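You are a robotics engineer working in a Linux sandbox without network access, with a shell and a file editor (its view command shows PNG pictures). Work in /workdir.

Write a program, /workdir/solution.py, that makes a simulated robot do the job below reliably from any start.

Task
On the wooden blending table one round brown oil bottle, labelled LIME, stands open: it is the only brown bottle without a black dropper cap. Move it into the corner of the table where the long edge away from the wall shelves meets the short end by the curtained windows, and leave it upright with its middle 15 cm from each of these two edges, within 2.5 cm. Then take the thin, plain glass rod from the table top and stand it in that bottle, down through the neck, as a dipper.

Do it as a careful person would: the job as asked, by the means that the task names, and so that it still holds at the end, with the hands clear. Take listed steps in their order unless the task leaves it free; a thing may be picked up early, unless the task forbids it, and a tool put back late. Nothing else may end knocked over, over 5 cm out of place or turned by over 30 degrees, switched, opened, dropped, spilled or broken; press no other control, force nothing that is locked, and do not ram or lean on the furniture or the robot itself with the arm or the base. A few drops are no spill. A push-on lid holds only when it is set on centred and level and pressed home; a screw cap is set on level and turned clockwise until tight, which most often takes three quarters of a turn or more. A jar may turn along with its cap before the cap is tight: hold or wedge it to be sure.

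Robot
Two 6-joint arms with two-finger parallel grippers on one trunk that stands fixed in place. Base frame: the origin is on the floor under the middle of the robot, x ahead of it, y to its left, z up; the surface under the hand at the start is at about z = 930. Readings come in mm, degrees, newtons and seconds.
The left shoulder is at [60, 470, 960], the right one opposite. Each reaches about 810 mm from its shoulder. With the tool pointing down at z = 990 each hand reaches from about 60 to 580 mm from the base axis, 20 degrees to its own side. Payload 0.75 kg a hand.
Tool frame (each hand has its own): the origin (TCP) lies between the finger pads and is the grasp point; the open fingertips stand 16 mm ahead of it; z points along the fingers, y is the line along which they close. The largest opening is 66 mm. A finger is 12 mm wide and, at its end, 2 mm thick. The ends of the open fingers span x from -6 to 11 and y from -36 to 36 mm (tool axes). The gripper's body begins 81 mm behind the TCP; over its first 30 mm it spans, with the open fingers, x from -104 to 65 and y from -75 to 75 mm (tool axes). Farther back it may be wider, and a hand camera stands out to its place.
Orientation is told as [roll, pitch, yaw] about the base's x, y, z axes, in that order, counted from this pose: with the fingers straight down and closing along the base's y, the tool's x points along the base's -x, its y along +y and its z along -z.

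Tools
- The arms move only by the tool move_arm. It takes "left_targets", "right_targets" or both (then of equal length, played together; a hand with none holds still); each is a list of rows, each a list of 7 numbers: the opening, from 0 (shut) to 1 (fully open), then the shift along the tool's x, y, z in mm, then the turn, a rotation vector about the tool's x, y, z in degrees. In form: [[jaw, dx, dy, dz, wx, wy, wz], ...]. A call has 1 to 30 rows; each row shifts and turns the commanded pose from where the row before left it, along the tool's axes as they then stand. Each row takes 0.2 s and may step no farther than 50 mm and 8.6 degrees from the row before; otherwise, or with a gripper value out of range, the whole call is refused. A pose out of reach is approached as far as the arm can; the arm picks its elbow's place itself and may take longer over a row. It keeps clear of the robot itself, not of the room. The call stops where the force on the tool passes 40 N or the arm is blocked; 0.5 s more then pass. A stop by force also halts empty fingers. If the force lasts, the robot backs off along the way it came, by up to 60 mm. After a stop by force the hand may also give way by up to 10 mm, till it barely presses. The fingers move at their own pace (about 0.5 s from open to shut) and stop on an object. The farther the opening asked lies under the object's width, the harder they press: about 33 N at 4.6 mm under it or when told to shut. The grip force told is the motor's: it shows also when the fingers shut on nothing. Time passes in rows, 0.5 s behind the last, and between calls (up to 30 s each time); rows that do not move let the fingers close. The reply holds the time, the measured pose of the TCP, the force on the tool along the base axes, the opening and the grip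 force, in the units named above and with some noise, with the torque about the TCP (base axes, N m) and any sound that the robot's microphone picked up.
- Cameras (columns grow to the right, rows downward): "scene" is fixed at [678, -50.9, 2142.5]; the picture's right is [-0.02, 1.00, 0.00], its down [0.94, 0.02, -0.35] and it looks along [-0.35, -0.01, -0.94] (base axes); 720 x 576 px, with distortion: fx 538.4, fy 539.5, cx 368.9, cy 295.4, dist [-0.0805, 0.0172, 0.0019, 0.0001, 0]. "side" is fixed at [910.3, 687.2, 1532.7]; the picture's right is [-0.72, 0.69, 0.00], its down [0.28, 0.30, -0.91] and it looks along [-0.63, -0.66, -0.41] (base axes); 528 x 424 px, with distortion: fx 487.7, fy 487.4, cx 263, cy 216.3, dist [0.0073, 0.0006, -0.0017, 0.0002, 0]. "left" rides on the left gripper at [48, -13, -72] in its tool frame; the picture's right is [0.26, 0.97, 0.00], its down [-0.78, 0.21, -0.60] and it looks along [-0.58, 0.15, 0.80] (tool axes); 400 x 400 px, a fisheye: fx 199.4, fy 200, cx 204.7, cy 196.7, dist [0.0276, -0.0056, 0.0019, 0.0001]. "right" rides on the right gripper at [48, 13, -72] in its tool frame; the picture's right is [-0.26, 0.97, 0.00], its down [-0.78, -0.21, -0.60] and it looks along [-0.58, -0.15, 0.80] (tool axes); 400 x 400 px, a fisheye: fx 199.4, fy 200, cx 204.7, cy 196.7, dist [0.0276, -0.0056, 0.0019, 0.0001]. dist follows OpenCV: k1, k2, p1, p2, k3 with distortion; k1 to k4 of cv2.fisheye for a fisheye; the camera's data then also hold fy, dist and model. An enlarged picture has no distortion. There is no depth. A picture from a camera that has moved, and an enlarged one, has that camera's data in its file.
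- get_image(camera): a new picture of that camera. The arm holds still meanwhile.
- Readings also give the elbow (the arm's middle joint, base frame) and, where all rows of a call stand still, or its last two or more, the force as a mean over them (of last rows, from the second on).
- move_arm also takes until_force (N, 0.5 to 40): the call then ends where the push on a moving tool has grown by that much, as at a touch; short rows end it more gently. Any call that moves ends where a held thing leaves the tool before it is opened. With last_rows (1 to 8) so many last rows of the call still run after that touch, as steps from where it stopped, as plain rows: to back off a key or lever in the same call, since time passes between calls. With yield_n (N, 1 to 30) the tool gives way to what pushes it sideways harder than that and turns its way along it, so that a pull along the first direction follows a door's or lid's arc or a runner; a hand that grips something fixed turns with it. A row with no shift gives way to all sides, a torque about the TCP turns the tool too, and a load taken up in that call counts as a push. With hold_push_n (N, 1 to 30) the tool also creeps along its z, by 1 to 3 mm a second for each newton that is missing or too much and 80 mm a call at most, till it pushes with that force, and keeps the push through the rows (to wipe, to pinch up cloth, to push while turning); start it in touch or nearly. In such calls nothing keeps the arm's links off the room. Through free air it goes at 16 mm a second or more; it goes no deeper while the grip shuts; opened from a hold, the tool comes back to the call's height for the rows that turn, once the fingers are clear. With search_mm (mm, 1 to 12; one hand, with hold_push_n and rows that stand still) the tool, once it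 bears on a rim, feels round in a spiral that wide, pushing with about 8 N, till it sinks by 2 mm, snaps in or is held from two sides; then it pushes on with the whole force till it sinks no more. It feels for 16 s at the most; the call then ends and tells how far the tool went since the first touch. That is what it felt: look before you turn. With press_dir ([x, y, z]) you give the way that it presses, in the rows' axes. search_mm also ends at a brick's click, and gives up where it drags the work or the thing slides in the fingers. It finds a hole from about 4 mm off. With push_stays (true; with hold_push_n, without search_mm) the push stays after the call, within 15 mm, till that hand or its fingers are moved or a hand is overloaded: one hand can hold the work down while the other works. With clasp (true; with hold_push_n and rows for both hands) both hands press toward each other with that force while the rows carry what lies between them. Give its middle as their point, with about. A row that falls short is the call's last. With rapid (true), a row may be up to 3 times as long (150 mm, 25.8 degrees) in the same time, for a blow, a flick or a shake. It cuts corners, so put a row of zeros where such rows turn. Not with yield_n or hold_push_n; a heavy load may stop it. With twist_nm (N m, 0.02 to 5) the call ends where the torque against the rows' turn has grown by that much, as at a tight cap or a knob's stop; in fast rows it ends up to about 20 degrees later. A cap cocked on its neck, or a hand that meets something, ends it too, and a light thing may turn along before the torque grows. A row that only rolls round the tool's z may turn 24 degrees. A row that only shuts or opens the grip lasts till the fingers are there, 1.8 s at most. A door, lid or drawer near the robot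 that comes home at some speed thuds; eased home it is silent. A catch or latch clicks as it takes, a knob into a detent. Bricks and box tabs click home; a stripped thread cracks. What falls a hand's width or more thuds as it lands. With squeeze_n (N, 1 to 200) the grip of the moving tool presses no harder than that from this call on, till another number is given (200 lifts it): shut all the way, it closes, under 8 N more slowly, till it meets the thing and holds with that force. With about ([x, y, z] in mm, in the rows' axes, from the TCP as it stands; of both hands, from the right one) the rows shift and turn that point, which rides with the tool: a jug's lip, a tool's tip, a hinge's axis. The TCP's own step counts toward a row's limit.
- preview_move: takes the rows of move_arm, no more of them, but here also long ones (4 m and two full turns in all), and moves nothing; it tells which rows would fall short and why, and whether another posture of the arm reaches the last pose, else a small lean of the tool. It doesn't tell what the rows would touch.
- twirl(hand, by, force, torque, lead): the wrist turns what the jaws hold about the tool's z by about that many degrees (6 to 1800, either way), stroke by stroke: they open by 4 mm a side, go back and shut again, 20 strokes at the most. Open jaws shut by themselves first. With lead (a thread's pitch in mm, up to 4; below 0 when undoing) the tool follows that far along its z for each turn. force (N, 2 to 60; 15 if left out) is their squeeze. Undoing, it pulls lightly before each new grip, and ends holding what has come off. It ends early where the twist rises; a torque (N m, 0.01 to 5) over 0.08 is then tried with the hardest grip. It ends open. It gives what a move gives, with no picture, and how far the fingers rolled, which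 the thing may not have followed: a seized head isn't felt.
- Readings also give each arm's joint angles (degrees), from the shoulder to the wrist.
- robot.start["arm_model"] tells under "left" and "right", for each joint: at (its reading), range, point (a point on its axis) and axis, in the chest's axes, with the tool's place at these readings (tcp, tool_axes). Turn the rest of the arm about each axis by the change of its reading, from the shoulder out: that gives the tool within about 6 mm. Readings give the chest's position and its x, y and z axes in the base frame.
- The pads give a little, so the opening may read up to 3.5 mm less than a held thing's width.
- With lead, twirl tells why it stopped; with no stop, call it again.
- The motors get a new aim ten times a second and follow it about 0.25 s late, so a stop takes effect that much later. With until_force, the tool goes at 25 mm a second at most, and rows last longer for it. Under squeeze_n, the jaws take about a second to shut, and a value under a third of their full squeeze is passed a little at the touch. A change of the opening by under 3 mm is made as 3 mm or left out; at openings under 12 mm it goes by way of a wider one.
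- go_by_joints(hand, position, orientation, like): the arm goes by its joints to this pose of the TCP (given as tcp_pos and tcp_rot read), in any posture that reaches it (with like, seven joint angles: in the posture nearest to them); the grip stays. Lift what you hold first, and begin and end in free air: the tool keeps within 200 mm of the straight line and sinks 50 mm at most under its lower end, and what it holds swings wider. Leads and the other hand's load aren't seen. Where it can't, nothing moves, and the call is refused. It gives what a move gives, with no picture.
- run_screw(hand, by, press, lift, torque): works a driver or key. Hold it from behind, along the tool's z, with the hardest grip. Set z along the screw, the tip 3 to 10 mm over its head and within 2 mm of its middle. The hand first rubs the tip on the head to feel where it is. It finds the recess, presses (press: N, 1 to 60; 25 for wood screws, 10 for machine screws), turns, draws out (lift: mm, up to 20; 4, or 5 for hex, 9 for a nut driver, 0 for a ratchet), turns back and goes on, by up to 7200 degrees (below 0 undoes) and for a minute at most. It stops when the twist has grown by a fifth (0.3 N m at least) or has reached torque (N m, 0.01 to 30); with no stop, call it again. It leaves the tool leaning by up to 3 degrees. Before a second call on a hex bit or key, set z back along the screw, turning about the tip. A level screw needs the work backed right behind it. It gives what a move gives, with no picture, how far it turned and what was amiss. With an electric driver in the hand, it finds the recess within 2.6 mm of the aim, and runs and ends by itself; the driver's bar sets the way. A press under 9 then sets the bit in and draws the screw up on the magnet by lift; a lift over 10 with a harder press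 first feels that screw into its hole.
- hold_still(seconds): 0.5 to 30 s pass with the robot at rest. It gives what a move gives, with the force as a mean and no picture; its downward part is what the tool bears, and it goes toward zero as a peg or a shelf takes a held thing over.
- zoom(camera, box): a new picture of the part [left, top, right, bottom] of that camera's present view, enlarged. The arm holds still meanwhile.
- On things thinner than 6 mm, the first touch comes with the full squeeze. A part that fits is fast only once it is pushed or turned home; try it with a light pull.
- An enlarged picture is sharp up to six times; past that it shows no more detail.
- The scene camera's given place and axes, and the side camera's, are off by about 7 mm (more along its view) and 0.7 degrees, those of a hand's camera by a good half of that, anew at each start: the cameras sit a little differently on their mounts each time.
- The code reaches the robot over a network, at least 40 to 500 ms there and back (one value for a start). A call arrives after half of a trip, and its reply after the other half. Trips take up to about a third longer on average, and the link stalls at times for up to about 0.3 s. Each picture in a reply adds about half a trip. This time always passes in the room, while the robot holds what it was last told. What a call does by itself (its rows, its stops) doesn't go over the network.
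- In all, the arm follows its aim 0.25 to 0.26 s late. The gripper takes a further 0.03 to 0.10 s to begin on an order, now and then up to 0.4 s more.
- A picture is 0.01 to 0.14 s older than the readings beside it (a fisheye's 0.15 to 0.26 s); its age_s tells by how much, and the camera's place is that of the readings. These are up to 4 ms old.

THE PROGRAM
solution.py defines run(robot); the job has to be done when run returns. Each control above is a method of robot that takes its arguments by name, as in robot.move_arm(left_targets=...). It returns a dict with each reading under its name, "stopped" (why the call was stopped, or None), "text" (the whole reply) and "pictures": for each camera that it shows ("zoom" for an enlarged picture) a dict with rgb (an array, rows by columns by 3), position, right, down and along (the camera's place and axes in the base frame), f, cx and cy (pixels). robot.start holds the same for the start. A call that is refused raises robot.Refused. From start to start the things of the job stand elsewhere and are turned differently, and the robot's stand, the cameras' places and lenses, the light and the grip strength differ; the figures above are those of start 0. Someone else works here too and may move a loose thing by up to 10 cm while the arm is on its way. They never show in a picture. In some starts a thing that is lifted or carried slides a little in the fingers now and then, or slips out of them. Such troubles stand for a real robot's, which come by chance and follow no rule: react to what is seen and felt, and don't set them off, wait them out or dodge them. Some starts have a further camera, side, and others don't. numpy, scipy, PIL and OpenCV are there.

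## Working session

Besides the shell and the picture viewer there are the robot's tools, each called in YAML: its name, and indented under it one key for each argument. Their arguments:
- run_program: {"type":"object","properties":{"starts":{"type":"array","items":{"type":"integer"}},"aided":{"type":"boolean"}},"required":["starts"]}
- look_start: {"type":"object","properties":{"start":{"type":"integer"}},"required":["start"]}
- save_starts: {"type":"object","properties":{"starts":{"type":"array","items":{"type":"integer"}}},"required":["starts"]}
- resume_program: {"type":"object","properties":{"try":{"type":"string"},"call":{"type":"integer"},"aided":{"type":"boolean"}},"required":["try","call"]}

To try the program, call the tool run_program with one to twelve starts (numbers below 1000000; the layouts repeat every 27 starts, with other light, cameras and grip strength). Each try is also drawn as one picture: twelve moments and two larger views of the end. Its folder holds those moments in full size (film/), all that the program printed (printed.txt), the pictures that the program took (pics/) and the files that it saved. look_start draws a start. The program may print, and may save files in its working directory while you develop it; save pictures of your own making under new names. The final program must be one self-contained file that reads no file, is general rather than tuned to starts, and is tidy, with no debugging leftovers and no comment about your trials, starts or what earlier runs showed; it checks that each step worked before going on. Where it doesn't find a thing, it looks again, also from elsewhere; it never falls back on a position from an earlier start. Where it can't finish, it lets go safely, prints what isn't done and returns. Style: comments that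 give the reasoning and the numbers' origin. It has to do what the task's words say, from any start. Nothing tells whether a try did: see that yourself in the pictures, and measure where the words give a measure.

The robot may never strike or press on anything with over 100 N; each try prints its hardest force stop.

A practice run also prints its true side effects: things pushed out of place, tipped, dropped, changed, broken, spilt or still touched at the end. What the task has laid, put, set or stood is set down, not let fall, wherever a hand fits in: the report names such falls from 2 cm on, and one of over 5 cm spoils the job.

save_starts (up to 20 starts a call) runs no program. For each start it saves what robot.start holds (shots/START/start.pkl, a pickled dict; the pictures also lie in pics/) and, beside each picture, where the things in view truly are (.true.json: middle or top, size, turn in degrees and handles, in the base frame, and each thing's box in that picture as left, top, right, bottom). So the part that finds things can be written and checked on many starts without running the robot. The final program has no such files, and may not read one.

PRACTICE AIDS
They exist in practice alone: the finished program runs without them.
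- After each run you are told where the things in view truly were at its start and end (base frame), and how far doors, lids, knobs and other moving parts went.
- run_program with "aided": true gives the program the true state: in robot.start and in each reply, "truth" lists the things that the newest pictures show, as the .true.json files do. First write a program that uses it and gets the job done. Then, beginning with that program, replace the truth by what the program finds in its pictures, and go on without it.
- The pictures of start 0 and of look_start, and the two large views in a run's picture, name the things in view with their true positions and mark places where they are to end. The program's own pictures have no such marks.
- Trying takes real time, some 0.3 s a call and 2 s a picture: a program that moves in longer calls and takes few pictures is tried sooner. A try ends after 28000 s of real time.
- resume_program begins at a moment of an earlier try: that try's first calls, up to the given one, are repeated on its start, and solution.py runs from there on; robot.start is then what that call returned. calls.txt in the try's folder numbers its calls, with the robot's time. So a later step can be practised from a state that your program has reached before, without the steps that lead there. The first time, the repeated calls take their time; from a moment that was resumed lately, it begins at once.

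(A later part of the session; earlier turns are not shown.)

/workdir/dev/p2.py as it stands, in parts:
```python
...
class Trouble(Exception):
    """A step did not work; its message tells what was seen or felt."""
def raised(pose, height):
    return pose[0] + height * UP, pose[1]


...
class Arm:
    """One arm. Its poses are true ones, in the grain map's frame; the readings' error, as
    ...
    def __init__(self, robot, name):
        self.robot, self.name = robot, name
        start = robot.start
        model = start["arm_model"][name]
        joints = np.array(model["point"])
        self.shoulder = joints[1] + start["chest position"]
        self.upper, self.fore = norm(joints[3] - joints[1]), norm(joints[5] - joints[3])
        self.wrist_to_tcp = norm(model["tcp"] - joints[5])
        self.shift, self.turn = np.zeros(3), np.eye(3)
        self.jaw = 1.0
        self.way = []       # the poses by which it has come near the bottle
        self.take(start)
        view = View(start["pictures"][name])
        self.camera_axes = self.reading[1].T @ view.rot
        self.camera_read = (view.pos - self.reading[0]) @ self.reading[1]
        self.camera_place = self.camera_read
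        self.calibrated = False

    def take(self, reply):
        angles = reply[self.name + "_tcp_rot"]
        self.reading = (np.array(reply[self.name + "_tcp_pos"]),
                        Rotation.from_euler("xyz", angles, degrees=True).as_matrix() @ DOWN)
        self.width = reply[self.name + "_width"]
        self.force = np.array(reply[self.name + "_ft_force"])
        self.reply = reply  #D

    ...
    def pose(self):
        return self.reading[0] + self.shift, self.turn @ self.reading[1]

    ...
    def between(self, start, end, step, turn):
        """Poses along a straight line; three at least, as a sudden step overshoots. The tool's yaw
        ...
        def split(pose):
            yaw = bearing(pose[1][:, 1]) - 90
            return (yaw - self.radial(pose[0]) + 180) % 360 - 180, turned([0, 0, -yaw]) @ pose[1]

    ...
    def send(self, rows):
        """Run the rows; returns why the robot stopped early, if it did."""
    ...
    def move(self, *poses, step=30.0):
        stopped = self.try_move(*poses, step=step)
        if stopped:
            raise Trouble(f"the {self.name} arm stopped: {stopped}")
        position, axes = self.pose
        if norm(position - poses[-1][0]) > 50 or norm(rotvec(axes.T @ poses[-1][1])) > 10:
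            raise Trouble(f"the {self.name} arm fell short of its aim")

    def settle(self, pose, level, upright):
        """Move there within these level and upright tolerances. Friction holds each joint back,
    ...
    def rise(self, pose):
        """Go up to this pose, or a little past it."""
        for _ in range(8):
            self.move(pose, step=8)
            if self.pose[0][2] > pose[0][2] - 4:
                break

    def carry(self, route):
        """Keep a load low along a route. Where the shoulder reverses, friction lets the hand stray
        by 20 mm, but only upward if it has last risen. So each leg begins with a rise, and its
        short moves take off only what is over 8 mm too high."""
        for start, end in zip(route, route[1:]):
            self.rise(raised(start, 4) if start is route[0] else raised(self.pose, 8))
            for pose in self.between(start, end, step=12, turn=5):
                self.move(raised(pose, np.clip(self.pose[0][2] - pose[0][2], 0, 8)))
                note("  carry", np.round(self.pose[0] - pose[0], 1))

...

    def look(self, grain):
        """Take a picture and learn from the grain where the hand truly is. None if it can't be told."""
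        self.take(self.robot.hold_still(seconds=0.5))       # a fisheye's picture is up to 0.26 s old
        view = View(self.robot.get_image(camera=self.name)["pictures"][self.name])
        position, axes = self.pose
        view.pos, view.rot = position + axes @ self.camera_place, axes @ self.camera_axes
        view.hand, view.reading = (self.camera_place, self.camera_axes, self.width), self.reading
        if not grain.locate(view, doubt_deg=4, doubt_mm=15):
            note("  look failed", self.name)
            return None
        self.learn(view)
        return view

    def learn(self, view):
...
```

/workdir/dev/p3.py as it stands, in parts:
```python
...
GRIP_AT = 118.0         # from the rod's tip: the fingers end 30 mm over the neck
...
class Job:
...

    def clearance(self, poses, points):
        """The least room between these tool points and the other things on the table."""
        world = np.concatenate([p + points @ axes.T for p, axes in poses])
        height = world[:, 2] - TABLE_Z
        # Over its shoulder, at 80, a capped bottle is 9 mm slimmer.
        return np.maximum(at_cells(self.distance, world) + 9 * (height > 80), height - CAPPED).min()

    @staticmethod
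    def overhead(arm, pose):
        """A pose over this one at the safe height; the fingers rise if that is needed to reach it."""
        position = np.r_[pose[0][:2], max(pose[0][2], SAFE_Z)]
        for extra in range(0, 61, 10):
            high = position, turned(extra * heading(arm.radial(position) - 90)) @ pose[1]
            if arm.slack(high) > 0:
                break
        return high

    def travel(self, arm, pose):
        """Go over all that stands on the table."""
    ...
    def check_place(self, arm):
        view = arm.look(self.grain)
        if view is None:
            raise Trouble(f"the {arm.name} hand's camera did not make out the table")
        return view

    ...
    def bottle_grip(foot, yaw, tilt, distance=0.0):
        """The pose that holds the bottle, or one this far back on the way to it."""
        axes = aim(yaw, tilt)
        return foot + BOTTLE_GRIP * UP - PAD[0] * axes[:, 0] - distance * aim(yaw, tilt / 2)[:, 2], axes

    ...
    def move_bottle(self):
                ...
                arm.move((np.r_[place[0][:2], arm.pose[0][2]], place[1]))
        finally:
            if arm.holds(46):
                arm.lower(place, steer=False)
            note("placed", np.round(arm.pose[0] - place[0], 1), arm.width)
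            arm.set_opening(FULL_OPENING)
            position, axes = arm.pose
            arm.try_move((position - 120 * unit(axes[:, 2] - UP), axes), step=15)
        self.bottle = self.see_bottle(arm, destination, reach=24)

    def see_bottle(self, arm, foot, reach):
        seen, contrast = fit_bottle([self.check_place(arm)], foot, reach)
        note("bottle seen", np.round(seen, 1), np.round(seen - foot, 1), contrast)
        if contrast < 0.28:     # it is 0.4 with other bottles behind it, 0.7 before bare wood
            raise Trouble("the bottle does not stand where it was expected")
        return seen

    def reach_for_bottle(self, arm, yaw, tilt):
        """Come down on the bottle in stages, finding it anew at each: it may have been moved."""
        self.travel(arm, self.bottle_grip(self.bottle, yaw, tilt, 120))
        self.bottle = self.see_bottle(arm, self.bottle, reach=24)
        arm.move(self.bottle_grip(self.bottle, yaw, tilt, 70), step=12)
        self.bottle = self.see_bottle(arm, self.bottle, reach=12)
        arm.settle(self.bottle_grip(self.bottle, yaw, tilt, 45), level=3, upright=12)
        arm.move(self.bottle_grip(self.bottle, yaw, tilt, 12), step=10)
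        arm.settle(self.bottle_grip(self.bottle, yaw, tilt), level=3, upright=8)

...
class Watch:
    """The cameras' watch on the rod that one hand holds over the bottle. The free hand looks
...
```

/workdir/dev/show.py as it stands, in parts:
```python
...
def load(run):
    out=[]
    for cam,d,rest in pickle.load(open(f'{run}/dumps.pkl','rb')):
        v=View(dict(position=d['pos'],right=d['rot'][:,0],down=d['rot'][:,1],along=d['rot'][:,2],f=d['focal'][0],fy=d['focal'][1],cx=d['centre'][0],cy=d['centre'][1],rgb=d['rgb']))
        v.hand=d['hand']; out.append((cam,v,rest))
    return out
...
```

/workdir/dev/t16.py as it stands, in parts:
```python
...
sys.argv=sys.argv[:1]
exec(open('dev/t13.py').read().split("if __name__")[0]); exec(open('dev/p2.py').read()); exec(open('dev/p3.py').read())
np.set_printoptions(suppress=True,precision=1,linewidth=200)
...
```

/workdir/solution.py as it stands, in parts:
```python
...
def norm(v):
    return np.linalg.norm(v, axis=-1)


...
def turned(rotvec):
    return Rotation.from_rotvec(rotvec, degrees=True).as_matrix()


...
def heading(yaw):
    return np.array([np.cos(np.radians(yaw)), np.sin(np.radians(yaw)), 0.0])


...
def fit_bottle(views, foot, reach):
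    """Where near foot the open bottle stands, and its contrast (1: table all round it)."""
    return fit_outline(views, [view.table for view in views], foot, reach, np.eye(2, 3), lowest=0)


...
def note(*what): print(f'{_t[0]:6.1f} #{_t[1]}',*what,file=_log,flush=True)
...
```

```bash
cd /workdir && cat > dev/t19.py <<'E'
import pickle,glob,re,numpy as np,sys
from scipy.spatial.transform import Rotation as R
np.set_printoptions(suppress=True,precision=1,linewidth=200)
DOWN=np.diag([-1.,1,-1])
for s in sys.argv[1:]:
    d=sorted(glob.glob(f'runs/*_start{s}'))[-1]
    C=pickle.load(open(d+'/calls.pkl','rb')); L=open(d+'/log.txt').read().splitlines()
    n=int(re.search(r'#(\d+)',[l for l in L if 'gripped' in l][0])[1])
    print(d)
    for i in range(n-2,n+8):
        k,kw,r=C[i]
        if k!='move_arm': continue
        name=list(kw)[0].split('_')[0]
        prev=[c[2] for c in C[:i] if name+'_tcp_pos' in c[2]][-1]
        A=R.from_euler('xyz',prev[name+'_tcp_rot'],degrees=True).as_matrix()@DOWN
        t=np.array(kw[name+'_targets']).sum(0)
        print(i+1,'cmd',A@t[1:4],A@t[4:],'pos',np.array(r[name+'_tcp_pos']),'dj',np.array(r[name+'_joint angles'])-prev[name+'_joint angles'],np.array(r[name+'_ft_force']))
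E
python3 dev/t19.py 5401 5400 2724
```

```text
runs/016_start5401
39 cmd [  3.3  -1.7 -10.8] [-0.1 -0.2 -0.1] pos [487.7 -47.9 979.3] dj [-0.2  1.1  0.  -0.1 -0.2 -1.1  0.1] [-11.7  14.4  -0.2]
40 cmd [0. 0. 0.] [0. 0. 0.] pos [488.7 -48.8 979.9] dj [-0.1  0.   0.  -0.2  0.3 -0.3 -0.2] [-15.3  20.1  -0.5]
41 cmd [-1.   0.9 19.4] [0.4 0.1 0.2] pos [489.  -47.3 992.3] dj [ 0.   0.1  0.  -2.8  0.5  3.4 -0.9] [-13.8  19.7  -6.9]
42 cmd [-1.3 -0.6  7. ] [-0.4 -0.3 -0.2] pos [488.4 -47.7 995.9] dj [ 0.1  0.   0.  -0.7  0.   0.7  0. ] [-9.7 14.3 -5.9]
43 cmd [-5.4 10.2  0. ] [-0.2 -0.1  0.8] pos [484.  -39.5 980.1] dj [ 0.  -1.5  0.   5.2 -1.2 -2.3  1.7] [ 17.  -24.7   1.8]
44 cmd [-5.7 12.2 15.3] [-1.1 -0.7  1.2] pos [477.3 -26.9 994.1] dj [-0.1 -4.5  0.   5.8 -1.3 -2.3  2.4] [ 16.1 -22.1   1.6]
45 cmd [-3.9 10.   1.2] [ 0.2 -0.1  1.3] pos [474.4 -17.  996. ] dj [ 0.1 -2.1  0.   3.4 -2.1 -0.7  2.3] [ 15.7 -21.4   2. ]
46 cmd [-5.8 10.4 -0. ] [-0.   0.3  1.1] pos [469.3  -6.4 996.9] dj [ 0.  -2.2  0.   3.5 -1.4 -0.5  2.6] [ 15.5 -20.1   0.6]
47 cmd [-5.5 10.1 -0. ] [0.  0.1 0.6] pos [462.8   3.4 996.9] dj [ 0.  -2.5  0.   4.1 -0.9 -1.4  1.8] [ 14.1 -18.5  -0.3]
48 cmd [-3.7 10.7 -0. ] [ 0.4 -0.1  1.2] pos [458.9  14.6 997.8] dj [ 0.  -2.1  0.   3.2 -1.8 -0.5  1.8] [ 13.3 -18.3   0.2]
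runs/016_start5400
39 cmd [ 4.8 -2.6 -7.3] [-0.6 -0.3  0.1] pos [473.7 -40.2 973.5] dj [-0.5  1.3  0.  -0.6  0.1 -1.5  0.2] [-3.   4.2  3. ]
40 cmd [0. 0. 0.] [0. 0. 0.] pos [475.2 -40.6 974. ] dj [-0.1  0.   0.   0.1 -0.2 -0.5  0.3] [ 4.7 -8.   7. ]
41 cmd [-1.5  0.4 19.5] [0.3 0.2 0. ] pos [474.  -36.9 981.5] dj [ 0.   0.   0.  -2.1  1.2  3.5 -1.9] [-9.6 15.9 -6.1]
42 cmd [-0.2 -3.4 12. ] [-1.1 -0.6 -0.6] pos [474.2 -40.4 989.6] dj [ 0.   0.   0.  -1.3  0.8  0.3 -1. ] [-5.5 10.2 -4.9]
43 cmd [-5.8 10.8  0. ] [-0.4 -0.5  0.2] pos [469.4 -31.6 976.1] dj [ 0.1 -2.   0.   5.9 -1.9 -3.   2.7] [ 14.6 -24.   -0.9]
44 cmd [-6.3 12.6 13.5] [-0.8 -0.5  0.3] pos [461.8 -19.4 990.2] dj [ 0.  -4.4  0.   5.4 -1.1 -1.5  1.5] [ 13.4 -23.   -0.1]
45 cmd [-4.1 11.   0. ] [-0.1  0.1  0.4] pos [456.2 -11.  991.2] dj [ 0.  -2.5  0.   4.3 -0.9 -1.9  1.4] [ 12.6 -22.   -1.1]
46 cmd [-3.8 13.2 -0. ] [0.3 0.1 0.8] pos [451.9   3.3 991.7] dj [-0.2 -2.7  0.   4.5 -1.4 -1.   2.2] [ 11.3 -21.7  -1.2]
47 cmd [-4.9  9.5 -0. ] [0.2 0.2 0.1] pos [448.1  12.7 992.7] dj [-0.2 -1.9  0.   2.8 -0.3 -0.4  0.8] [ 11.3 -19.1  -1.4]
48 cmd [-6.4 10.7 -0. ] [ 0.2 -0.2 -0.1] pos [441.9  23.4 992.8] dj [ 0.  -2.4  0.   3.8 -1.  -0.9  1.1] [ 10.7 -19.7  -1.4]
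runs/016_start2724
52 cmd [ 2.7 -5.  -8.3] [-0.3 -0.2 -0.1] pos [446.4 -85.8 978. ] dj [ 0.   1.8  0.  -1.5 -0.3 -0.3  0.2] [-12.4  20.3  -0.7]
53 cmd [0. 0. 0.] [0. 0. 0.] pos [447.2 -88.1 979.7] dj [ 0.1  0.   0.   0.  -0.2 -0.9  0.2] [-4.2  6.4  1.6]
54 cmd [-0.8  2.4 18.3] [0.7 0.5 0.2] pos [445.9 -85.6 985.9] dj [-0.1  0.   0.  -2.1  1.4  3.4 -1.8] [-10.8  19.   -6.1]
55 cmd [ 0.5 -0.2 12.1] [-0.6 -0.5  0.1] pos [446.5 -85.4 992.4] dj [ 0.   0.   0.  -1.2  0.3  1.2 -0.6] [-4.8 10.3 -6.5]
56 cmd [-0.1 -0.4  5.6] [-0.8 -0.3  0.1] pos [447.6 -85.  994.2] dj [ 0.   0.   0.  -0.2 -0.5  0.1  0.6] [ 1.9 -2.1 -3.3]
57 cmd [-4.2 10.5  0. ] [-0.6 -0.2  0.7] pos [443.4 -76.9 983.8] dj [ 0.  -2.1  0.   5.7 -1.4 -3.   2.4] [ 16.1 -26.9   0.6]
58 cmd [-3.  13.6 10.3] [-0.7 -0.5  1.3] pos [441.1 -63.3 995.1] dj [-0.2 -3.9  0.   5.3 -2.  -1.9  2.9] [ 14.9 -24.7  -0.1]
59 cmd [-3.8 11.2 -0. ] [0.2 0.  1.1] pos [437.8 -51.2 994.1] dj [ 0.  -2.4  0.   4.2 -2.  -1.   2.8] [ 13.5 -23.2  -0.6]
60 cmd [-3.5 10.4  0. ] [-0.1 -0.1  1.1] pos [433.7 -40.9 995.6] dj [ 0.  -2.3  0.   3.8 -1.8 -0.9  2.8] [ 13.6 -22.8  -0.3]
61 cmd [-2.4 11.3 -0. ] [ 0.1 -0.1  1. ] pos [430.7 -31.1 996.6] dj [ 0.  -2.   0.   3.1 -1.7 -0.7  2. ] [ 12.8 -22.4  -0.4]
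```

```bash
cd /workdir && python3 - <<'E'
p=open('dev/p2.py').read()
p=p.replace("self.rise(raised(start, 4) if start is route[0] else raised(self.pose, 8))","self.rise(raised(start if start is route[0] else self.pose, 8))")
p=p.replace('''    def look(self, grain):
        """Take a picture and learn from the grain where the hand truly is. None if it can't be told."""
        self.take(self.robot.hold_still(seconds=0.5))       # a fisheye's picture is up to 0.26 s old
''','''    def picture(self):
        self.take(self.robot.hold_still(seconds=0.5))       # a fisheye's picture is up to 0.26 s old
''')
p=p.replace('''        view.hand, view.reading = (self.camera_place, self.camera_axes, self.width), self.reading
        if not''','''        view.hand, view.reading = (self.camera_place, self.camera_axes, self.width), self.reading
        return view

    def look(self, grain):
        """Take a picture and learn from the grain where the hand truly is. None if it can't be told."""
        view = self.picture()
        if not''')
open('dev/p2.py','w').write(p)
p=open('dev/p3.py').read()
p=p.replace("self.see_bottle(arm, destination, reach=24)","self.see_bottle(self.check_place(arm), destination, reach=24)")
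p=p.replace("self.see_bottle(arm, self.bottle,","self.see_bottle(self.check_place(arm), self.bottle,")
p=p.replace('''    def see_bottle(self, arm, foot, reach):
        seen, contrast = fit_bottle([self.check_place(arm)], foot, reach)
''','''    @staticmethod
    def see_bottle(view, foot, reach):
        seen, contrast = fit_bottle([view], foot, reach)
''')
p=p.replace('''        arm.settle(self.bottle_grip(self.bottle, yaw, tilt, 45), level=3, upright=12)
''','''        arm.settle(self.bottle_grip(self.bottle, yaw, tilt, 45), level=3, upright=12)
        self.see_bottle(arm.picture(), self.bottle, reach=6)    # the last sight before the fingers pass it
''')
open('dev/p3.py','w').write(p)
E
cat > dev/faults.py <<'E'


_KEYS=__KEYS__
_F={'fault':None,'n':0}
_run2=run
def run(robot):
    pos=np.array(robot.start['pictures']['scene']['position'])
    _F['fault']=next((k for k,p in _KEYS.items() if norm(pos-p)<0.5),None)
    note('FAULT',_F['fault'])
    _run2(robot)
def _once(tag):
    if _F.get(tag): return False
    _F[tag]=1; note('INJECT',tag); return True
_see=Job.see_bottle
def _see2(view,foot,reach):
    out=[]
    for d in (25,35,50,75):
        r=[fit_bottle([view],foot+d*heading(a),reach) for a in range(0,360,45)]
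        out.append((d,[(round(float(c),2),round(float(norm(s-foot)))) for s,c in r if c>0.22]))
    note('PROBE',reach,out)
    return _see(view,foot,reach)
Job.see_bottle=staticmethod(_see2)
_carry=Arm.carry
def _carry2(self,route):
    if _F['fault']==1 and _once('bottle slip'):
        mid=self.between(route[0],route[1],40,30)[1]
        _carry(self,[route[0],mid]); self.send([[0.74,0,0,0,0,0,0]]*3); self.send([[0,0,0,0,0,0,0]]*3); note('width',self.width)
        route=[mid]+route[1:]
    _carry(self,route)
Arm.carry=_carry2
_move=Arm.move
def _move2(self,*poses,step=30.0):
    if _F['fault']==3 and step==25 and _once('rod drop in turn'):
        _move(self,*poses[:2],step=step); self.send([[0.3,0,0,0,0,0,0]]*3); self.send([[0,0,0,0,0,0,0]]*3)
        raise Trouble('injected: held thing left the tool')
    _move(self,*poses,step=step)
Arm.move=_move2
_measure=Watch.measure
def _measure2(self,rod,doubt):
    if _F['fault']==5 and doubt==14 and _once('rod drop over bottle'):
        self.holder.send([[0.3,0,0,0,0,0,0]]*3); self.holder.send([[0,0,0,0,0,0,0]]*3)
    if _F['fault']==8 and doubt==5 and _once('slide'):
        axes=self.holder.pose[1]; ax=turned([0,4,0])@rod[1]
        rod=(rod[0]+GRIP_AT*(rod[1]-ax)+9*rod[1],ax)
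    r=_measure(self,rod,doubt)
    if _F['fault'] in (10,11) and doubt==3 and _once('rim'):
        self.job.bottle=self.job.bottle+[0,{10:7,11:16}[_F['fault']],0]
        self.job._undo=[0,{10:7,11:16}[_F['fault']],0]
        self.holder.move((self.holder.pose[0]+self.job._undo,self.holder.pose[1]))
    return r
Watch.measure=_measure2
_route=Job.best_route
def _route2(self,arm,start,end):
    if _F['fault']==6 and _once('over the top'):
        d=self.distance; self.distance=d*0-50
        try: return _route(self,arm,start,end)
        finally: self.distance=d
    return _route(self,arm,start,end)
Job.best_route=_route2
_stand=Job.stand_rod
def _stand2(self):
    if _F['fault']==12 and _once('bottle moved after placing'): self.bottle=self.bottle+[25,-45,0]
    _stand(self)
Job.stand_rod=_stand2
_mb=Job.move_bottle
def _mb2(self):
    if _F['fault']==13 and _once('bottle moved before'): self.bottle=self.bottle+[-10,38,0]
    _mb(self)
Job.move_bottle=_mb2
_work=Job.work
def _work2(self):
    if _F['fault']==7:
        if not _once('no rod'): raise Trouble('again')
        global find_lying_rod
        f=find_lying_rod; find_lying_rod=lambda *a:(f(*a)[0]+[60,120,0],0,0.05)
    _work(self)
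Job.work=_work2
E
python3 - <<'E'
import pickle
keys={s:[float(x) for x in pickle.load(open(f'/workdir/shots/{s}/start.pkl','rb'))['pictures']['scene']['position']] for s in (1,3,5,6,7,8,10,11,12,13)}
print(keys)
open('/workdir/solution.py','w').write(''.join(open(f'/workdir/dev/{n}.py').read() for n in ('p1','p2','p3','dbg','faults')).replace('__KEYS__',repr(keys)))
E
python3 -m py_compile solution.py && echo ok
```

```text
{1: [1042.7, 360.4, 1764.0], 3: [853.8, 326.5, 1946.9], 5: [680.9, 26.1, 2135.6], 6: [1205.2, 48.5, 1783.4], 7: [1203.5, -78.7, 1804.9], 8: [1061.9, 575.3, 2125.0], 10: [1175.9, 77.7, 1743.1], 11: [-283.8, -641.2, 1814.0], 12: [-368.6, -584.4, 1847.4], 13: [-88.7, 70.1, 2136.5]}
ok
```

run_program:
  starts: [1,3,5,6,7,8,10,11,12,13]

```text
start 1: the program ran to its end; ended at 215 s after 144 calls; force stops 0; side effects: none; picture: runs/017_start1/film.png
truly, at the start (base frame, mm): dropper bottle middle [480.0, -53.0, 977.0], turned 168.0 degrees; blending table left end top [360.0, -250.0, 930.0], turned -90.0 degrees; glass rod middle [340.0, -150.0, 933.0], turned -90.0 degrees; dropper cap middle [420.0, -350.0, 985.0], turned -90.0 degrees; dropper cap middle [527.0, -150.0, 1004.0], turned -126.0 degrees; dropper bottle middle [527.0, -150.0, 977.0], turned -126.0 degrees; dropper cap middle [568.0, -291.0, 1004.0], turned 72.0 degrees; dropper cap middle [575.0, -55.0, 1004.0], turned -73.0 degrees; dropper cap middle [568.0, -344.0, 1004.0], turned -133.0 degrees; dropper bottle middle [568.0, -291.0, 977.0], turned 72.0 degrees; dropper cap middle [622.0, -253.0, 1004.0], turned 142.0 degrees; dropper cap middle [562.0, -394.0, 1004.0], turned -43.0 degrees; dropper bottle middle [575.0, -55.0, 977.0], turned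 -73.0 degrees; dropper bottle middle [568.0, -344.0, 977.0], turned -133.0 degrees; dropper bottle middle [622.0, -160.0, 994.0], turned 35.0 degrees; dropper bottle middle [622.0, -253.0, 977.0], turned 142.0 degrees
truly, at the end (base frame, mm): dropper bottle middle [385.0, 142.0, 977.0], turned -171.0 degrees; blending table left end top [360.0, -250.0, 930.0], turned -90.0 degrees; glass rod middle [385.0, 144.0, 1014.0], turned -44.0 degrees; dropper cap middle [420.0, -350.0, 985.0], turned -90.0 degrees; dropper cap middle [562.0, -394.0, 1004.0], turned -43.0 degrees; dropper cap middle [576.0, -455.0, 1004.0], turned 167.0 degrees; dropper cap middle [568.0, -344.0, 1004.0], turned -133.0 degrees; dropper bottle middle [562.0, -394.0, 977.0], turned -43.0 degrees; dropper bottle middle [576.0, -455.0, 977.0], turned 167.0 degrees; dropper cap middle [568.0, -291.0, 1004.0], turned 72.0 degrees; dropper bottle middle [568.0, -344.0, 977.0], turned -133.0 degrees; dropper bottle middle [568.0, -291.0, 977.0], turned 72.0 degrees

start 3: the program ran to its end; ended at 550 s after 314 calls; force stops 5, the hardest at 40 N; side effects: glass rod is still touched; glass rod was dropped, not set down; picture: runs/017_start3/film.png
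truly, at the start (base frame, mm): dropper bottle middle [425.0, -39.0, 977.0], turned -87.0 degrees; blending table left end top [360.0, -250.0, 930.0], turned -90.0 degrees; glass rod middle [340.0, -150.0, 933.0], turned -90.0 degrees; dropper cap middle [420.0, -350.0, 985.0], turned -90.0 degrees; dropper cap middle [562.0, -393.0, 1004.0], turned -43.0 degrees; dropper cap middle [576.0, -455.0, 1004.0], turned 167.0 degrees; dropper cap middle [568.0, -344.0, 1004.0], turned -133.0 degrees; dropper bottle middle [562.0, -393.0, 977.0], turned -43.0 degrees; dropper bottle middle [576.0, -455.0, 977.0], turned 167.0 degrees; dropper cap middle [568.0, -291.0, 1004.0], turned 72.0 degrees; dropper bottle middle [568.0, -344.0, 977.0], turned -133.0 degrees; dropper bottle middle [568.0, -291.0, 977.0], turned 72.0 degrees; dropper bottle middle [666.0, -450.0, 994.0], turned 146.0 degrees; dropper cap middle [623.0, -252.0, 1004.0], turned 142.0 degrees; dropper bottle middle [666.0, -501.0, 994.0], turned -145.0 degrees; dropper cap middle [680.0, -563.0, 1004.0], turned 162.0 degrees
truly, at the end (base frame, mm): dropper bottle middle [383.0, 149.0, 977.0], turned -96.0 degrees; blending table left end top [360.0, -250.0, 930.0], turned -90.0 degrees; glass rod middle [451.0, -95.0, 1082.0], turned -77.0 degrees; dropper cap middle [527.0, -149.0, 1004.0], turned -126.0 degrees; dropper bottle middle [527.0, -149.0, 977.0], turned -126.0 degrees; dropper cap middle [575.0, -55.0, 1004.0], turned -73.0 degrees; dropper bottle middle [575.0, -55.0, 977.0], turned -73.0 degrees; dropper bottle middle [622.0, -160.0, 994.0], turned 35.0 degrees; dropper cap middle [650.0, -65.0, 1004.0], turned -168.0 degrees; dropper cap middle [568.0, -291.0, 1004.0], turned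 72.0 degrees; dropper cap middle [420.0, -350.0, 985.0], turned -90.0 degrees; dropper cap middle [623.0, -252.0, 1004.0], turned 142.0 degrees; dropper bottle middle [650.0, -65.0, 977.0], turned -168.0 degrees; dropper bottle middle [568.0, -291.0, 977.0], turned 72.0 degrees; dropper cap middle [650.0, 31.0, 1004.0], turned 147.0 degrees; dropper bottle middle [667.0, -135.0, 994.0], turned 23.0 degrees
Trouble: injected: held thing left the tool
Trouble: the right arm fell short of its aim
Trouble: the right arm fell short of its aim
Trouble: the right arm fell short of its aim
Trouble: the right arm stopped: stopped in row 2 (right hand): the force on the tool passed its limit at 40 N (the readings are from after the stop); the commanded pose is now the measured one
Trouble: the right arm stopped: stopped in row 2 (right hand): the force on the tool passed its limit at 40 N (the readings are from after the stop); the commanded pose is now the measured one
Trouble: the right arm stopped: stopped in row 3 (right hand): the force on the tool passed its limit at 40 N (the readings are from after the stop); the commanded pose is now the measured one
Trouble: the right arm stopped: stopped in row 3 (right hand): the force on the tool passed its limit at 40 N (the readings are from after the stop); the commanded pose is now the measured one
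Not done: standing the rod in the bottle.

start 5: the program ran to its end; ended at 612 s after 321 calls; force stops 0; side effects: none; picture: runs/017_start5/film.png
truly, at the start (base frame, mm): dropper bottle middle [514.0, 18.0, 977.0], turned -84.0 degrees; blending table left end top [360.0, -250.0, 930.0], turned -90.0 degrees; glass rod middle [340.0, -150.0, 933.0], turned -90.0 degrees; dropper cap middle [420.0, -350.0, 985.0], turned -90.0 degrees; dropper cap middle [562.0, -393.0, 1004.0], turned -43.0 degrees; dropper cap middle [576.0, -455.0, 1004.0], turned 167.0 degrees; dropper cap middle [568.0, -344.0, 1004.0], turned -133.0 degrees; dropper bottle middle [562.0, -393.0, 977.0], turned -43.0 degrees; dropper bottle middle [576.0, -455.0, 977.0], turned 167.0 degrees; dropper cap middle [568.0, -291.0, 1004.0], turned 72.0 degrees; dropper bottle middle [568.0, -344.0, 977.0], turned -133.0 degrees; dropper bottle middle [568.0, -291.0, 977.0], turned 72.0 degrees; dropper cap middle [623.0, -252.0, 1004.0], turned 142.0 degrees; dropper bottle middle [666.0, -450.0, 994.0], turned 146.0 degrees; dropper bottle middle [666.0, -501.0, 994.0], turned -145.0 degrees; dropper cap middle [527.0, -149.0, 1004.0], turned -126.0 degrees
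truly, at the end (base frame, mm): dropper bottle middle [382.0, 146.0, 977.0], turned -51.0 degrees; blending table left end top [360.0, -250.0, 930.0], turned -90.0 degrees; glass rod middle [502.0, 94.0, 933.0], turned -24.0 degrees; dropper cap middle [420.0, -350.0, 985.0], turned -90.0 degrees; dropper cap middle [562.0, -393.0, 1004.0], turned -43.0 degrees; dropper cap middle [576.0, -455.0, 1004.0], turned 167.0 degrees; dropper cap middle [568.0, -344.0, 1004.0], turned -133.0 degrees; dropper bottle middle [562.0, -393.0, 977.0], turned -43.0 degrees; dropper bottle middle [576.0, -455.0, 977.0], turned 167.0 degrees; dropper cap middle [568.0, -291.0, 1004.0], turned 72.0 degrees; dropper bottle middle [568.0, -344.0, 977.0], turned -133.0 degrees; dropper bottle middle [568.0, -291.0, 977.0], turned 72.0 degrees
Trouble: the rod and the bottle's neck were not seen from two sides
Trouble: no arm reaches both the rod and the bottle
Trouble: no arm reaches both the rod and the bottle
Trouble: no arm reaches both the rod and the bottle
Trouble: no arm reaches both the rod and the bottle
Trouble: no arm reaches both the rod and the bottle
Trouble: no arm reaches both the rod and the bottle
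Trouble: no arm reaches both the rod and the bottle
Not done: standing the rod in the bottle.

start 6: the program ran to its end; ended at 286 s after 177 calls; force stops 1, the hardest at 40 N; side effects: none; picture: runs/017_start6/film.png
truly, at the start (base frame, mm): dropper bottle middle [479.0, -71.0, 977.0], turned 159.0 degrees; blending table left end top [410.0, -300.0, 930.0], turned -90.0 degrees; glass rod middle [390.0, -200.0, 933.0], turned -90.0 degrees; dropper cap middle [470.0, -400.0, 985.0], turned -90.0 degrees; dropper cap middle [612.0, -443.0, 1004.0], turned -43.0 degrees; dropper cap middle [618.0, -394.0, 1004.0], turned -133.0 degrees; dropper cap middle [626.0, -505.0, 1004.0], turned 167.0 degrees; dropper bottle middle [612.0, -443.0, 977.0], turned -43.0 degrees; dropper cap middle [618.0, -341.0, 1004.0], turned 72.0 degrees; dropper bottle middle [618.0, -394.0, 977.0], turned -133.0 degrees; dropper bottle middle [626.0, -505.0, 977.0], turned 167.0 degrees; dropper bottle middle [618.0, -341.0, 977.0], turned 72.0 degrees; dropper cap middle [577.0, -199.0, 1004.0], turned -126.0 degrees; dropper cap middle [673.0, -302.0, 1004.0], turned 142.0 degrees; dropper bottle middle [577.0, -199.0, 977.0], turned -126.0 degrees
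truly, at the end (base frame, mm): dropper bottle middle [433.0, 97.0, 977.0], turned 158.0 degrees; blending table left end top [410.0, -300.0, 930.0], turned -90.0 degrees; glass rod middle [434.0, 97.0, 1014.0], turned -41.0 degrees; dropper cap middle [470.0, -400.0, 985.0], turned -90.0 degrees; dropper cap middle [612.0, -443.0, 1004.0], turned -43.0 degrees; dropper cap middle [618.0, -394.0, 1004.0], turned -133.0 degrees; dropper cap middle [626.0, -505.0, 1004.0], turned 167.0 degrees; dropper bottle middle [612.0, -443.0, 977.0], turned -43.0 degrees; dropper cap middle [618.0, -341.0, 1004.0], turned 72.0 degrees; dropper bottle middle [618.0, -394.0, 977.0], turned -133.0 degrees; dropper bottle middle [626.0, -505.0, 977.0], turned 167.0 degrees; dropper bottle middle [618.0, -341.0, 977.0], turned 72.0 degrees
Trouble: the right arm stopped: stopped in row 3 (right hand): the force on the tool passed its limit at 40 N (the readings are from after the stop); the commanded pose is now the measured one

start 7: the program ran to its end; ended at 112 s after 51 calls; force stops 0; side effects: none; picture: runs/017_start7/film.png
truly, at the start (base frame, mm): dropper bottle middle [463.0, -78.0, 977.0], turned -74.0 degrees; blending table left end top [410.0, -300.0, 930.0], turned -90.0 degrees; glass rod middle [390.0, -200.0, 933.0], turned -90.0 degrees; dropper cap middle [577.0, -200.0, 1004.0], turned -126.0 degrees; dropper cap middle [470.0, -400.0, 985.0], turned -90.0 degrees; dropper bottle middle [577.0, -200.0, 977.0], turned -126.0 degrees; dropper cap middle [625.0, -105.0, 1004.0], turned -73.0 degrees; dropper cap middle [618.0, -341.0, 1004.0], turned 72.0 degrees; dropper bottle middle [625.0, -105.0, 977.0], turned -73.0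 degrees; dropper cap middle [618.0, -394.0, 1004.0], turned -133.0 degrees; dropper bottle middle [618.0, -341.0, 977.0], turned 72.0 degrees; dropper cap middle [672.0, -303.0, 1004.0], turned 142.0 degrees; dropper bottle middle [672.0, -210.0, 994.0], turned 35.0 degrees; dropper cap middle [612.0, -444.0, 1004.0], turned -43.0 degrees; dropper cap middle [700.0, -115.0, 1004.0], turned -168.0 degrees
truly, at the end (base frame, mm): dropper bottle middle [463.0, -78.0, 977.0], turned -74.0 degrees; blending table left end top [410.0, -300.0, 930.0], turned -90.0 degrees; glass rod middle [390.0, -200.0, 933.0], turned -90.0 degrees; dropper cap middle [470.0, -400.0, 985.0], turned -90.0 degrees; dropper cap middle [612.0, -444.0, 1004.0], turned -43.0 degrees; dropper cap middle [618.0, -394.0, 1004.0], turned -133.0 degrees; dropper cap middle [626.0, -505.0, 1004.0], turned 167.0 degrees; dropper bottle middle [612.0, -444.0, 977.0], turned -43.0 degrees; dropper cap middle [618.0, -341.0, 1004.0], turned 72.0 degrees; dropper bottle middle [618.0, -394.0, 977.0], turned -133.0 degrees; dropper bottle middle [626.0, -505.0, 977.0], turned 167.0 degrees; dropper bottle middle [618.0, -341.0, 977.0], turned 72.0 degrees
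Trouble: the rod was not seen on the table
Trouble: again
Trouble: again
Trouble: again
Trouble: again
Trouble: again
Trouble: again
Trouble: again
Not done: standing the rod in the bottle, and moving the bottle into the corner.

start 8: the program ran to its end; ended at 363 s after 213 calls; force stops 0; side effects: none; picture: runs/017_start8/film.png
truly, at the start (base frame, mm): dropper bottle middle [406.0, -98.0, 977.0], turned -73.0 degrees; blending table left end top [360.0, -250.0, 930.0], turned -90.0 degrees; glass rod middle [340.0, -150.0, 933.0], turned -90.0 degrees; dropper cap middle [420.0, -350.0, 985.0], turned -90.0 degrees; dropper cap middle [527.0, -150.0, 1004.0], turned -126.0 degrees; dropper bottle middle [527.0, -150.0, 977.0], turned -126.0 degrees; dropper cap middle [568.0, -291.0, 1004.0], turned 72.0 degrees; dropper cap middle [575.0, -55.0, 1004.0], turned -73.0 degrees; dropper cap middle [568.0, -344.0, 1004.0], turned -133.0 degrees; dropper bottle middle [568.0, -291.0, 977.0], turned 72.0 degrees; dropper cap middle [622.0, -253.0, 1004.0], turned 142.0 degrees; dropper bottle middle [575.0, -55.0, 977.0], turned -73.0 degrees; dropper cap middle [562.0, -394.0, 1004.0], turned -43.0 degrees; dropper bottle middle [568.0, -344.0, 977.0], turned -133.0 degrees; dropper bottle middle [622.0, -160.0, 994.0], turned 35.0 degrees; dropper bottle middle [622.0, -253.0, 977.0], turned 142.0 degrees
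truly, at the end (base frame, mm): dropper bottle middle [384.0, 146.0, 977.0], turned -14.0 degrees; blending table left end top [360.0, -250.0, 930.0], turned -90.0 degrees; glass rod middle [385.0, 144.0, 1014.0], turned 117.0 degrees; dropper cap middle [420.0, -350.0, 985.0], turned -90.0 degrees; dropper cap middle [562.0, -394.0, 1004.0], turned -43.0 degrees; dropper cap middle [576.0, -455.0, 1004.0], turned 167.0 degrees; dropper cap middle [568.0, -344.0, 1004.0], turned -133.0 degrees; dropper bottle middle [562.0, -394.0, 977.0], turned -43.0 degrees; dropper bottle middle [576.0, -455.0, 977.0], turned 167.0 degrees; dropper cap middle [568.0, -291.0, 1004.0], turned 72.0 degrees; dropper bottle middle [568.0, -344.0, 977.0], turned -133.0 degrees; dropper bottle middle [568.0, -291.0, 977.0], turned 72.0 degrees
Trouble: the rod does not lie where it was seen

start 10: the program ran to its end; ended at 267 s after 175 calls; force stops 0; side effects: none; picture: runs/017_start10/film.png
truly, at the start (base frame, mm): dropper bottle middle [417.0, -75.0, 977.0], turned 138.0 degrees; blending table left end top [360.0, -300.0, 930.0], turned -90.0 degrees; glass rod middle [340.0, -200.0, 933.0], turned -90.0 degrees; dropper cap middle [527.0, -200.0, 1004.0], turned -126.0 degrees; dropper cap middle [420.0, -400.0, 985.0], turned -90.0 degrees; dropper bottle middle [527.0, -200.0, 977.0], turned -126.0 degrees; dropper cap middle [575.0, -105.0, 1004.0], turned -73.0 degrees; dropper cap middle [568.0, -341.0, 1004.0], turned 72.0 degrees; dropper cap middle [568.0, -394.0, 1004.0], turned -133.0 degrees; dropper bottle middle [575.0, -105.0, 977.0], turned -73.0 degrees; dropper bottle middle [568.0, -341.0, 977.0], turned 72.0 degrees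; dropper cap middle [622.0, -303.0, 1004.0], turned 142.0 degrees; dropper cap middle [562.0, -444.0, 1004.0], turned -43.0 degrees; dropper bottle middle [622.0, -210.0, 994.0], turned 35.0 degrees; dropper bottle middle [568.0, -394.0, 977.0], turned -133.0 degrees; dropper cap middle [650.0, -115.0, 1004.0], turned -168.0 degrees
truly, at the end (base frame, mm): dropper bottle middle [378.0, 102.0, 977.0], turned 145.0 degrees; blending table left end top [360.0, -300.0, 930.0], turned -90.0 degrees; glass rod middle [380.0, 101.0, 1014.0], turned -46.0 degrees; dropper cap middle [420.0, -400.0, 985.0], turned -90.0 degrees; dropper cap middle [562.0, -444.0, 1004.0], turned -43.0 degrees; dropper cap middle [568.0, -394.0, 1004.0], turned -133.0 degrees; dropper cap middle [576.0, -505.0, 1004.0], turned 167.0 degrees; dropper bottle middle [562.0, -444.0, 977.0], turned -43.0 degrees; dropper cap middle [568.0, -341.0, 1004.0], turned 72.0 degrees; dropper bottle middle [568.0, -394.0, 977.0], turned -133.0 degrees; dropper bottle middle [576.0, -505.0, 977.0], turned 167.0 degrees; dropper bottle middle [568.0, -341.0, 977.0], turned 72.0 degrees; dropper cap middle [527.0, -200.0, 1004.0], turned -126.0 degrees

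start 11: the program ran to its end; ended at 486 s after 285 calls; force stops 0; side effects: none; picture: runs/017_start11/film.png
truly, at the start (base frame, mm): dropper bottle middle [464.0, 18.0, 977.0], turned -161.0 degrees; blending table left end top [360.0, -200.0, 930.0], turned -90.0 degrees; glass rod middle [340.0, -100.0, 933.0], turned -90.0 degrees; dropper cap middle [420.0, -300.0, 985.0], turned -90.0 degrees; dropper cap middle [576.0, -405.0, 1004.0], turned 167.0 degrees; dropper cap middle [562.0, -343.0, 1004.0], turned -43.0 degrees; dropper bottle middle [576.0, -405.0, 977.0], turned 167.0 degrees; dropper cap middle [568.0, -294.0, 1004.0], turned -133.0 degrees; dropper bottle middle [562.0, -343.0, 977.0], turned -43.0 degrees; dropper bottle middle [568.0, -294.0, 977.0], turned -133.0 degrees; dropper cap middle [568.0, -241.0, 1004.0], turned 72.0 degrees; dropper bottle middle [568.0, -241.0, 977.0], turned 72.0 degrees; dropper cap middle [680.0, -513.0, 1004.0], turned 162.0 degrees; dropper bottle middle [666.0, -451.0, 994.0], turned -145.0 degrees; dropper bottle middle [666.0, -400.0, 994.0], turned 146.0 degrees; dropper bottle middle [663.0, -343.0, 994.0], turned 170.0 degrees
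truly, at the end (base frame, mm): dropper bottle middle [380.0, 200.0, 977.0], turned -171.0 degrees; blending table left end top [360.0, -200.0, 930.0], turned -90.0 degrees; glass rod middle [382.0, 200.0, 1014.0], turned -49.0 degrees; dropper cap middle [420.0, -300.0, 985.0], turned -90.0 degrees; dropper cap middle [576.0, -405.0, 1004.0], turned 167.0 degrees; dropper cap middle [562.0, -343.0, 1004.0], turned -43.0 degrees; dropper bottle middle [576.0, -405.0, 977.0], turned 167.0 degrees; dropper bottle middle [562.0, -343.0, 977.0], turned -43.0 degrees; dropper cap middle [568.0, -294.0, 1004.0], turned -133.0 degrees; dropper bottle middle [568.0, -294.0, 977.0], turned -133.0 degrees; dropper cap middle [568.0, -241.0, 1004.0], turned 72.0 degrees; dropper bottle middle [568.0, -241.0, 977.0], turned 72.0 degrees
Trouble: the rod and the bottle's neck were not seen from two sides

start 12: the program ran to its end; ended at 423 s after 257 calls; force stops 0; side effects: none; picture: runs/017_start12/film.png
truly, at the start (base frame, mm): dropper bottle middle [449.0, 4.0, 977.0], turned -2.0 degrees; blending table left end top [360.0, -250.0, 930.0], turned -90.0 degrees; glass rod middle [340.0, -150.0, 933.0], turned -90.0 degrees; dropper cap middle [420.0, -350.0, 985.0], turned -90.0 degrees; dropper cap middle [562.0, -393.0, 1004.0], turned -43.0 degrees; dropper cap middle [576.0, -455.0, 1004.0], turned 167.0 degrees; dropper cap middle [568.0, -344.0, 1004.0], turned -133.0 degrees; dropper bottle middle [562.0, -393.0, 977.0], turned -43.0 degrees; dropper bottle middle [576.0, -455.0, 977.0], turned 167.0 degrees; dropper cap middle [568.0, -291.0, 1004.0], turned 72.0 degrees; dropper bottle middle [568.0, -344.0, 977.0], turned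 -133.0 degrees; dropper bottle middle [568.0, -291.0, 977.0], turned 72.0 degrees; dropper bottle middle [666.0, -450.0, 994.0], turned 146.0 degrees; dropper bottle middle [666.0, -501.0, 994.0], turned -145.0 degrees; dropper cap middle [623.0, -252.0, 1004.0], turned 142.0 degrees; dropper cap middle [680.0, -563.0, 1004.0], turned 162.0 degrees
truly, at the end (base frame, mm): dropper bottle middle [383.0, 149.0, 977.0], turned 19.0 degrees; blending table left end top [360.0, -250.0, 930.0], turned -90.0 degrees; glass rod middle [383.0, 150.0, 1014.0], turned -32.0 degrees; dropper cap middle [420.0, -350.0, 985.0], turned -90.0 degrees; dropper cap middle [562.0, -393.0, 1004.0], turned -43.0 degrees; dropper cap middle [576.0, -455.0, 1004.0], turned 167.0 degrees; dropper cap middle [568.0, -344.0, 1004.0], turned -133.0 degrees; dropper bottle middle [562.0, -393.0, 977.0], turned -43.0 degrees; dropper bottle middle [576.0, -455.0, 977.0], turned 167.0 degrees; dropper cap middle [568.0, -291.0, 1004.0], turned 72.0 degrees; dropper bottle middle [568.0, -344.0, 977.0], turned -133.0 degrees; dropper bottle middle [568.0, -291.0, 977.0], turned 72.0 degrees
Trouble: the rod and the bottle's neck were not seen from two sides

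start 13: the program ran to its end; ended at 472 s after 219 calls; force stops 0; side effects: none; picture: runs/017_start13/film.png
truly, at the start (base frame, mm): dropper bottle middle [445.0, -76.0, 977.0], turned -19.0 degrees; blending table left end top [360.0, -250.0, 930.0], turned -90.0 degrees; glass rod middle [340.0, -150.0, 933.0], turned -90.0 degrees; dropper cap middle [420.0, -350.0, 985.0], turned -90.0 degrees; dropper cap middle [527.0, -150.0, 1004.0], turned -126.0 degrees; dropper bottle middle [527.0, -150.0, 977.0], turned -126.0 degrees; dropper cap middle [568.0, -291.0, 1004.0], turned 72.0 degrees; dropper cap middle [575.0, -55.0, 1004.0], turned -73.0 degrees; dropper cap middle [568.0, -344.0, 1004.0], turned -133.0 degrees; dropper bottle middle [568.0, -291.0, 977.0], turned 72.0 degrees; dropper cap middle [622.0, -253.0, 1004.0], turned 142.0 degrees; dropper cap middle [562.0, -394.0, 1004.0], turned -43.0 degrees; dropper bottle middle [575.0, -55.0, 977.0], turned -73.0 degrees; dropper bottle middle [568.0, -344.0, 977.0], turned -133.0 degrees; dropper bottle middle [622.0, -160.0, 994.0], turned 35.0 degrees; dropper bottle middle [622.0, -253.0, 977.0], turned 142.0 degrees
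truly, at the end (base frame, mm): dropper bottle middle [376.0, 147.0, 977.0], turned 5.0 degrees; blending table left end top [360.0, -250.0, 930.0], turned -90.0 degrees; glass rod middle [377.0, 147.0, 1014.0], turned -13.0 degrees; dropper cap middle [420.0, -350.0, 985.0], turned -90.0 degrees; dropper cap middle [562.0, -394.0, 1004.0], turned -43.0 degrees; dropper cap middle [576.0, -455.0, 1004.0], turned 167.0 degrees; dropper cap middle [568.0, -344.0, 1004.0], turned -133.0 degrees; dropper bottle middle [562.0, -394.0, 977.0], turned -43.0 degrees; dropper bottle middle [576.0, -455.0, 977.0], turned 167.0 degrees; dropper cap middle [568.0, -291.0, 1004.0], turned 72.0 degrees; dropper bottle middle [568.0, -344.0, 977.0], turned -133.0 degrees; dropper bottle middle [568.0, -291.0, 977.0], turned 72.0 degrees
Trouble: the bottle does not stand where it was expected
Trouble: the rod does not lie where it was seen
```

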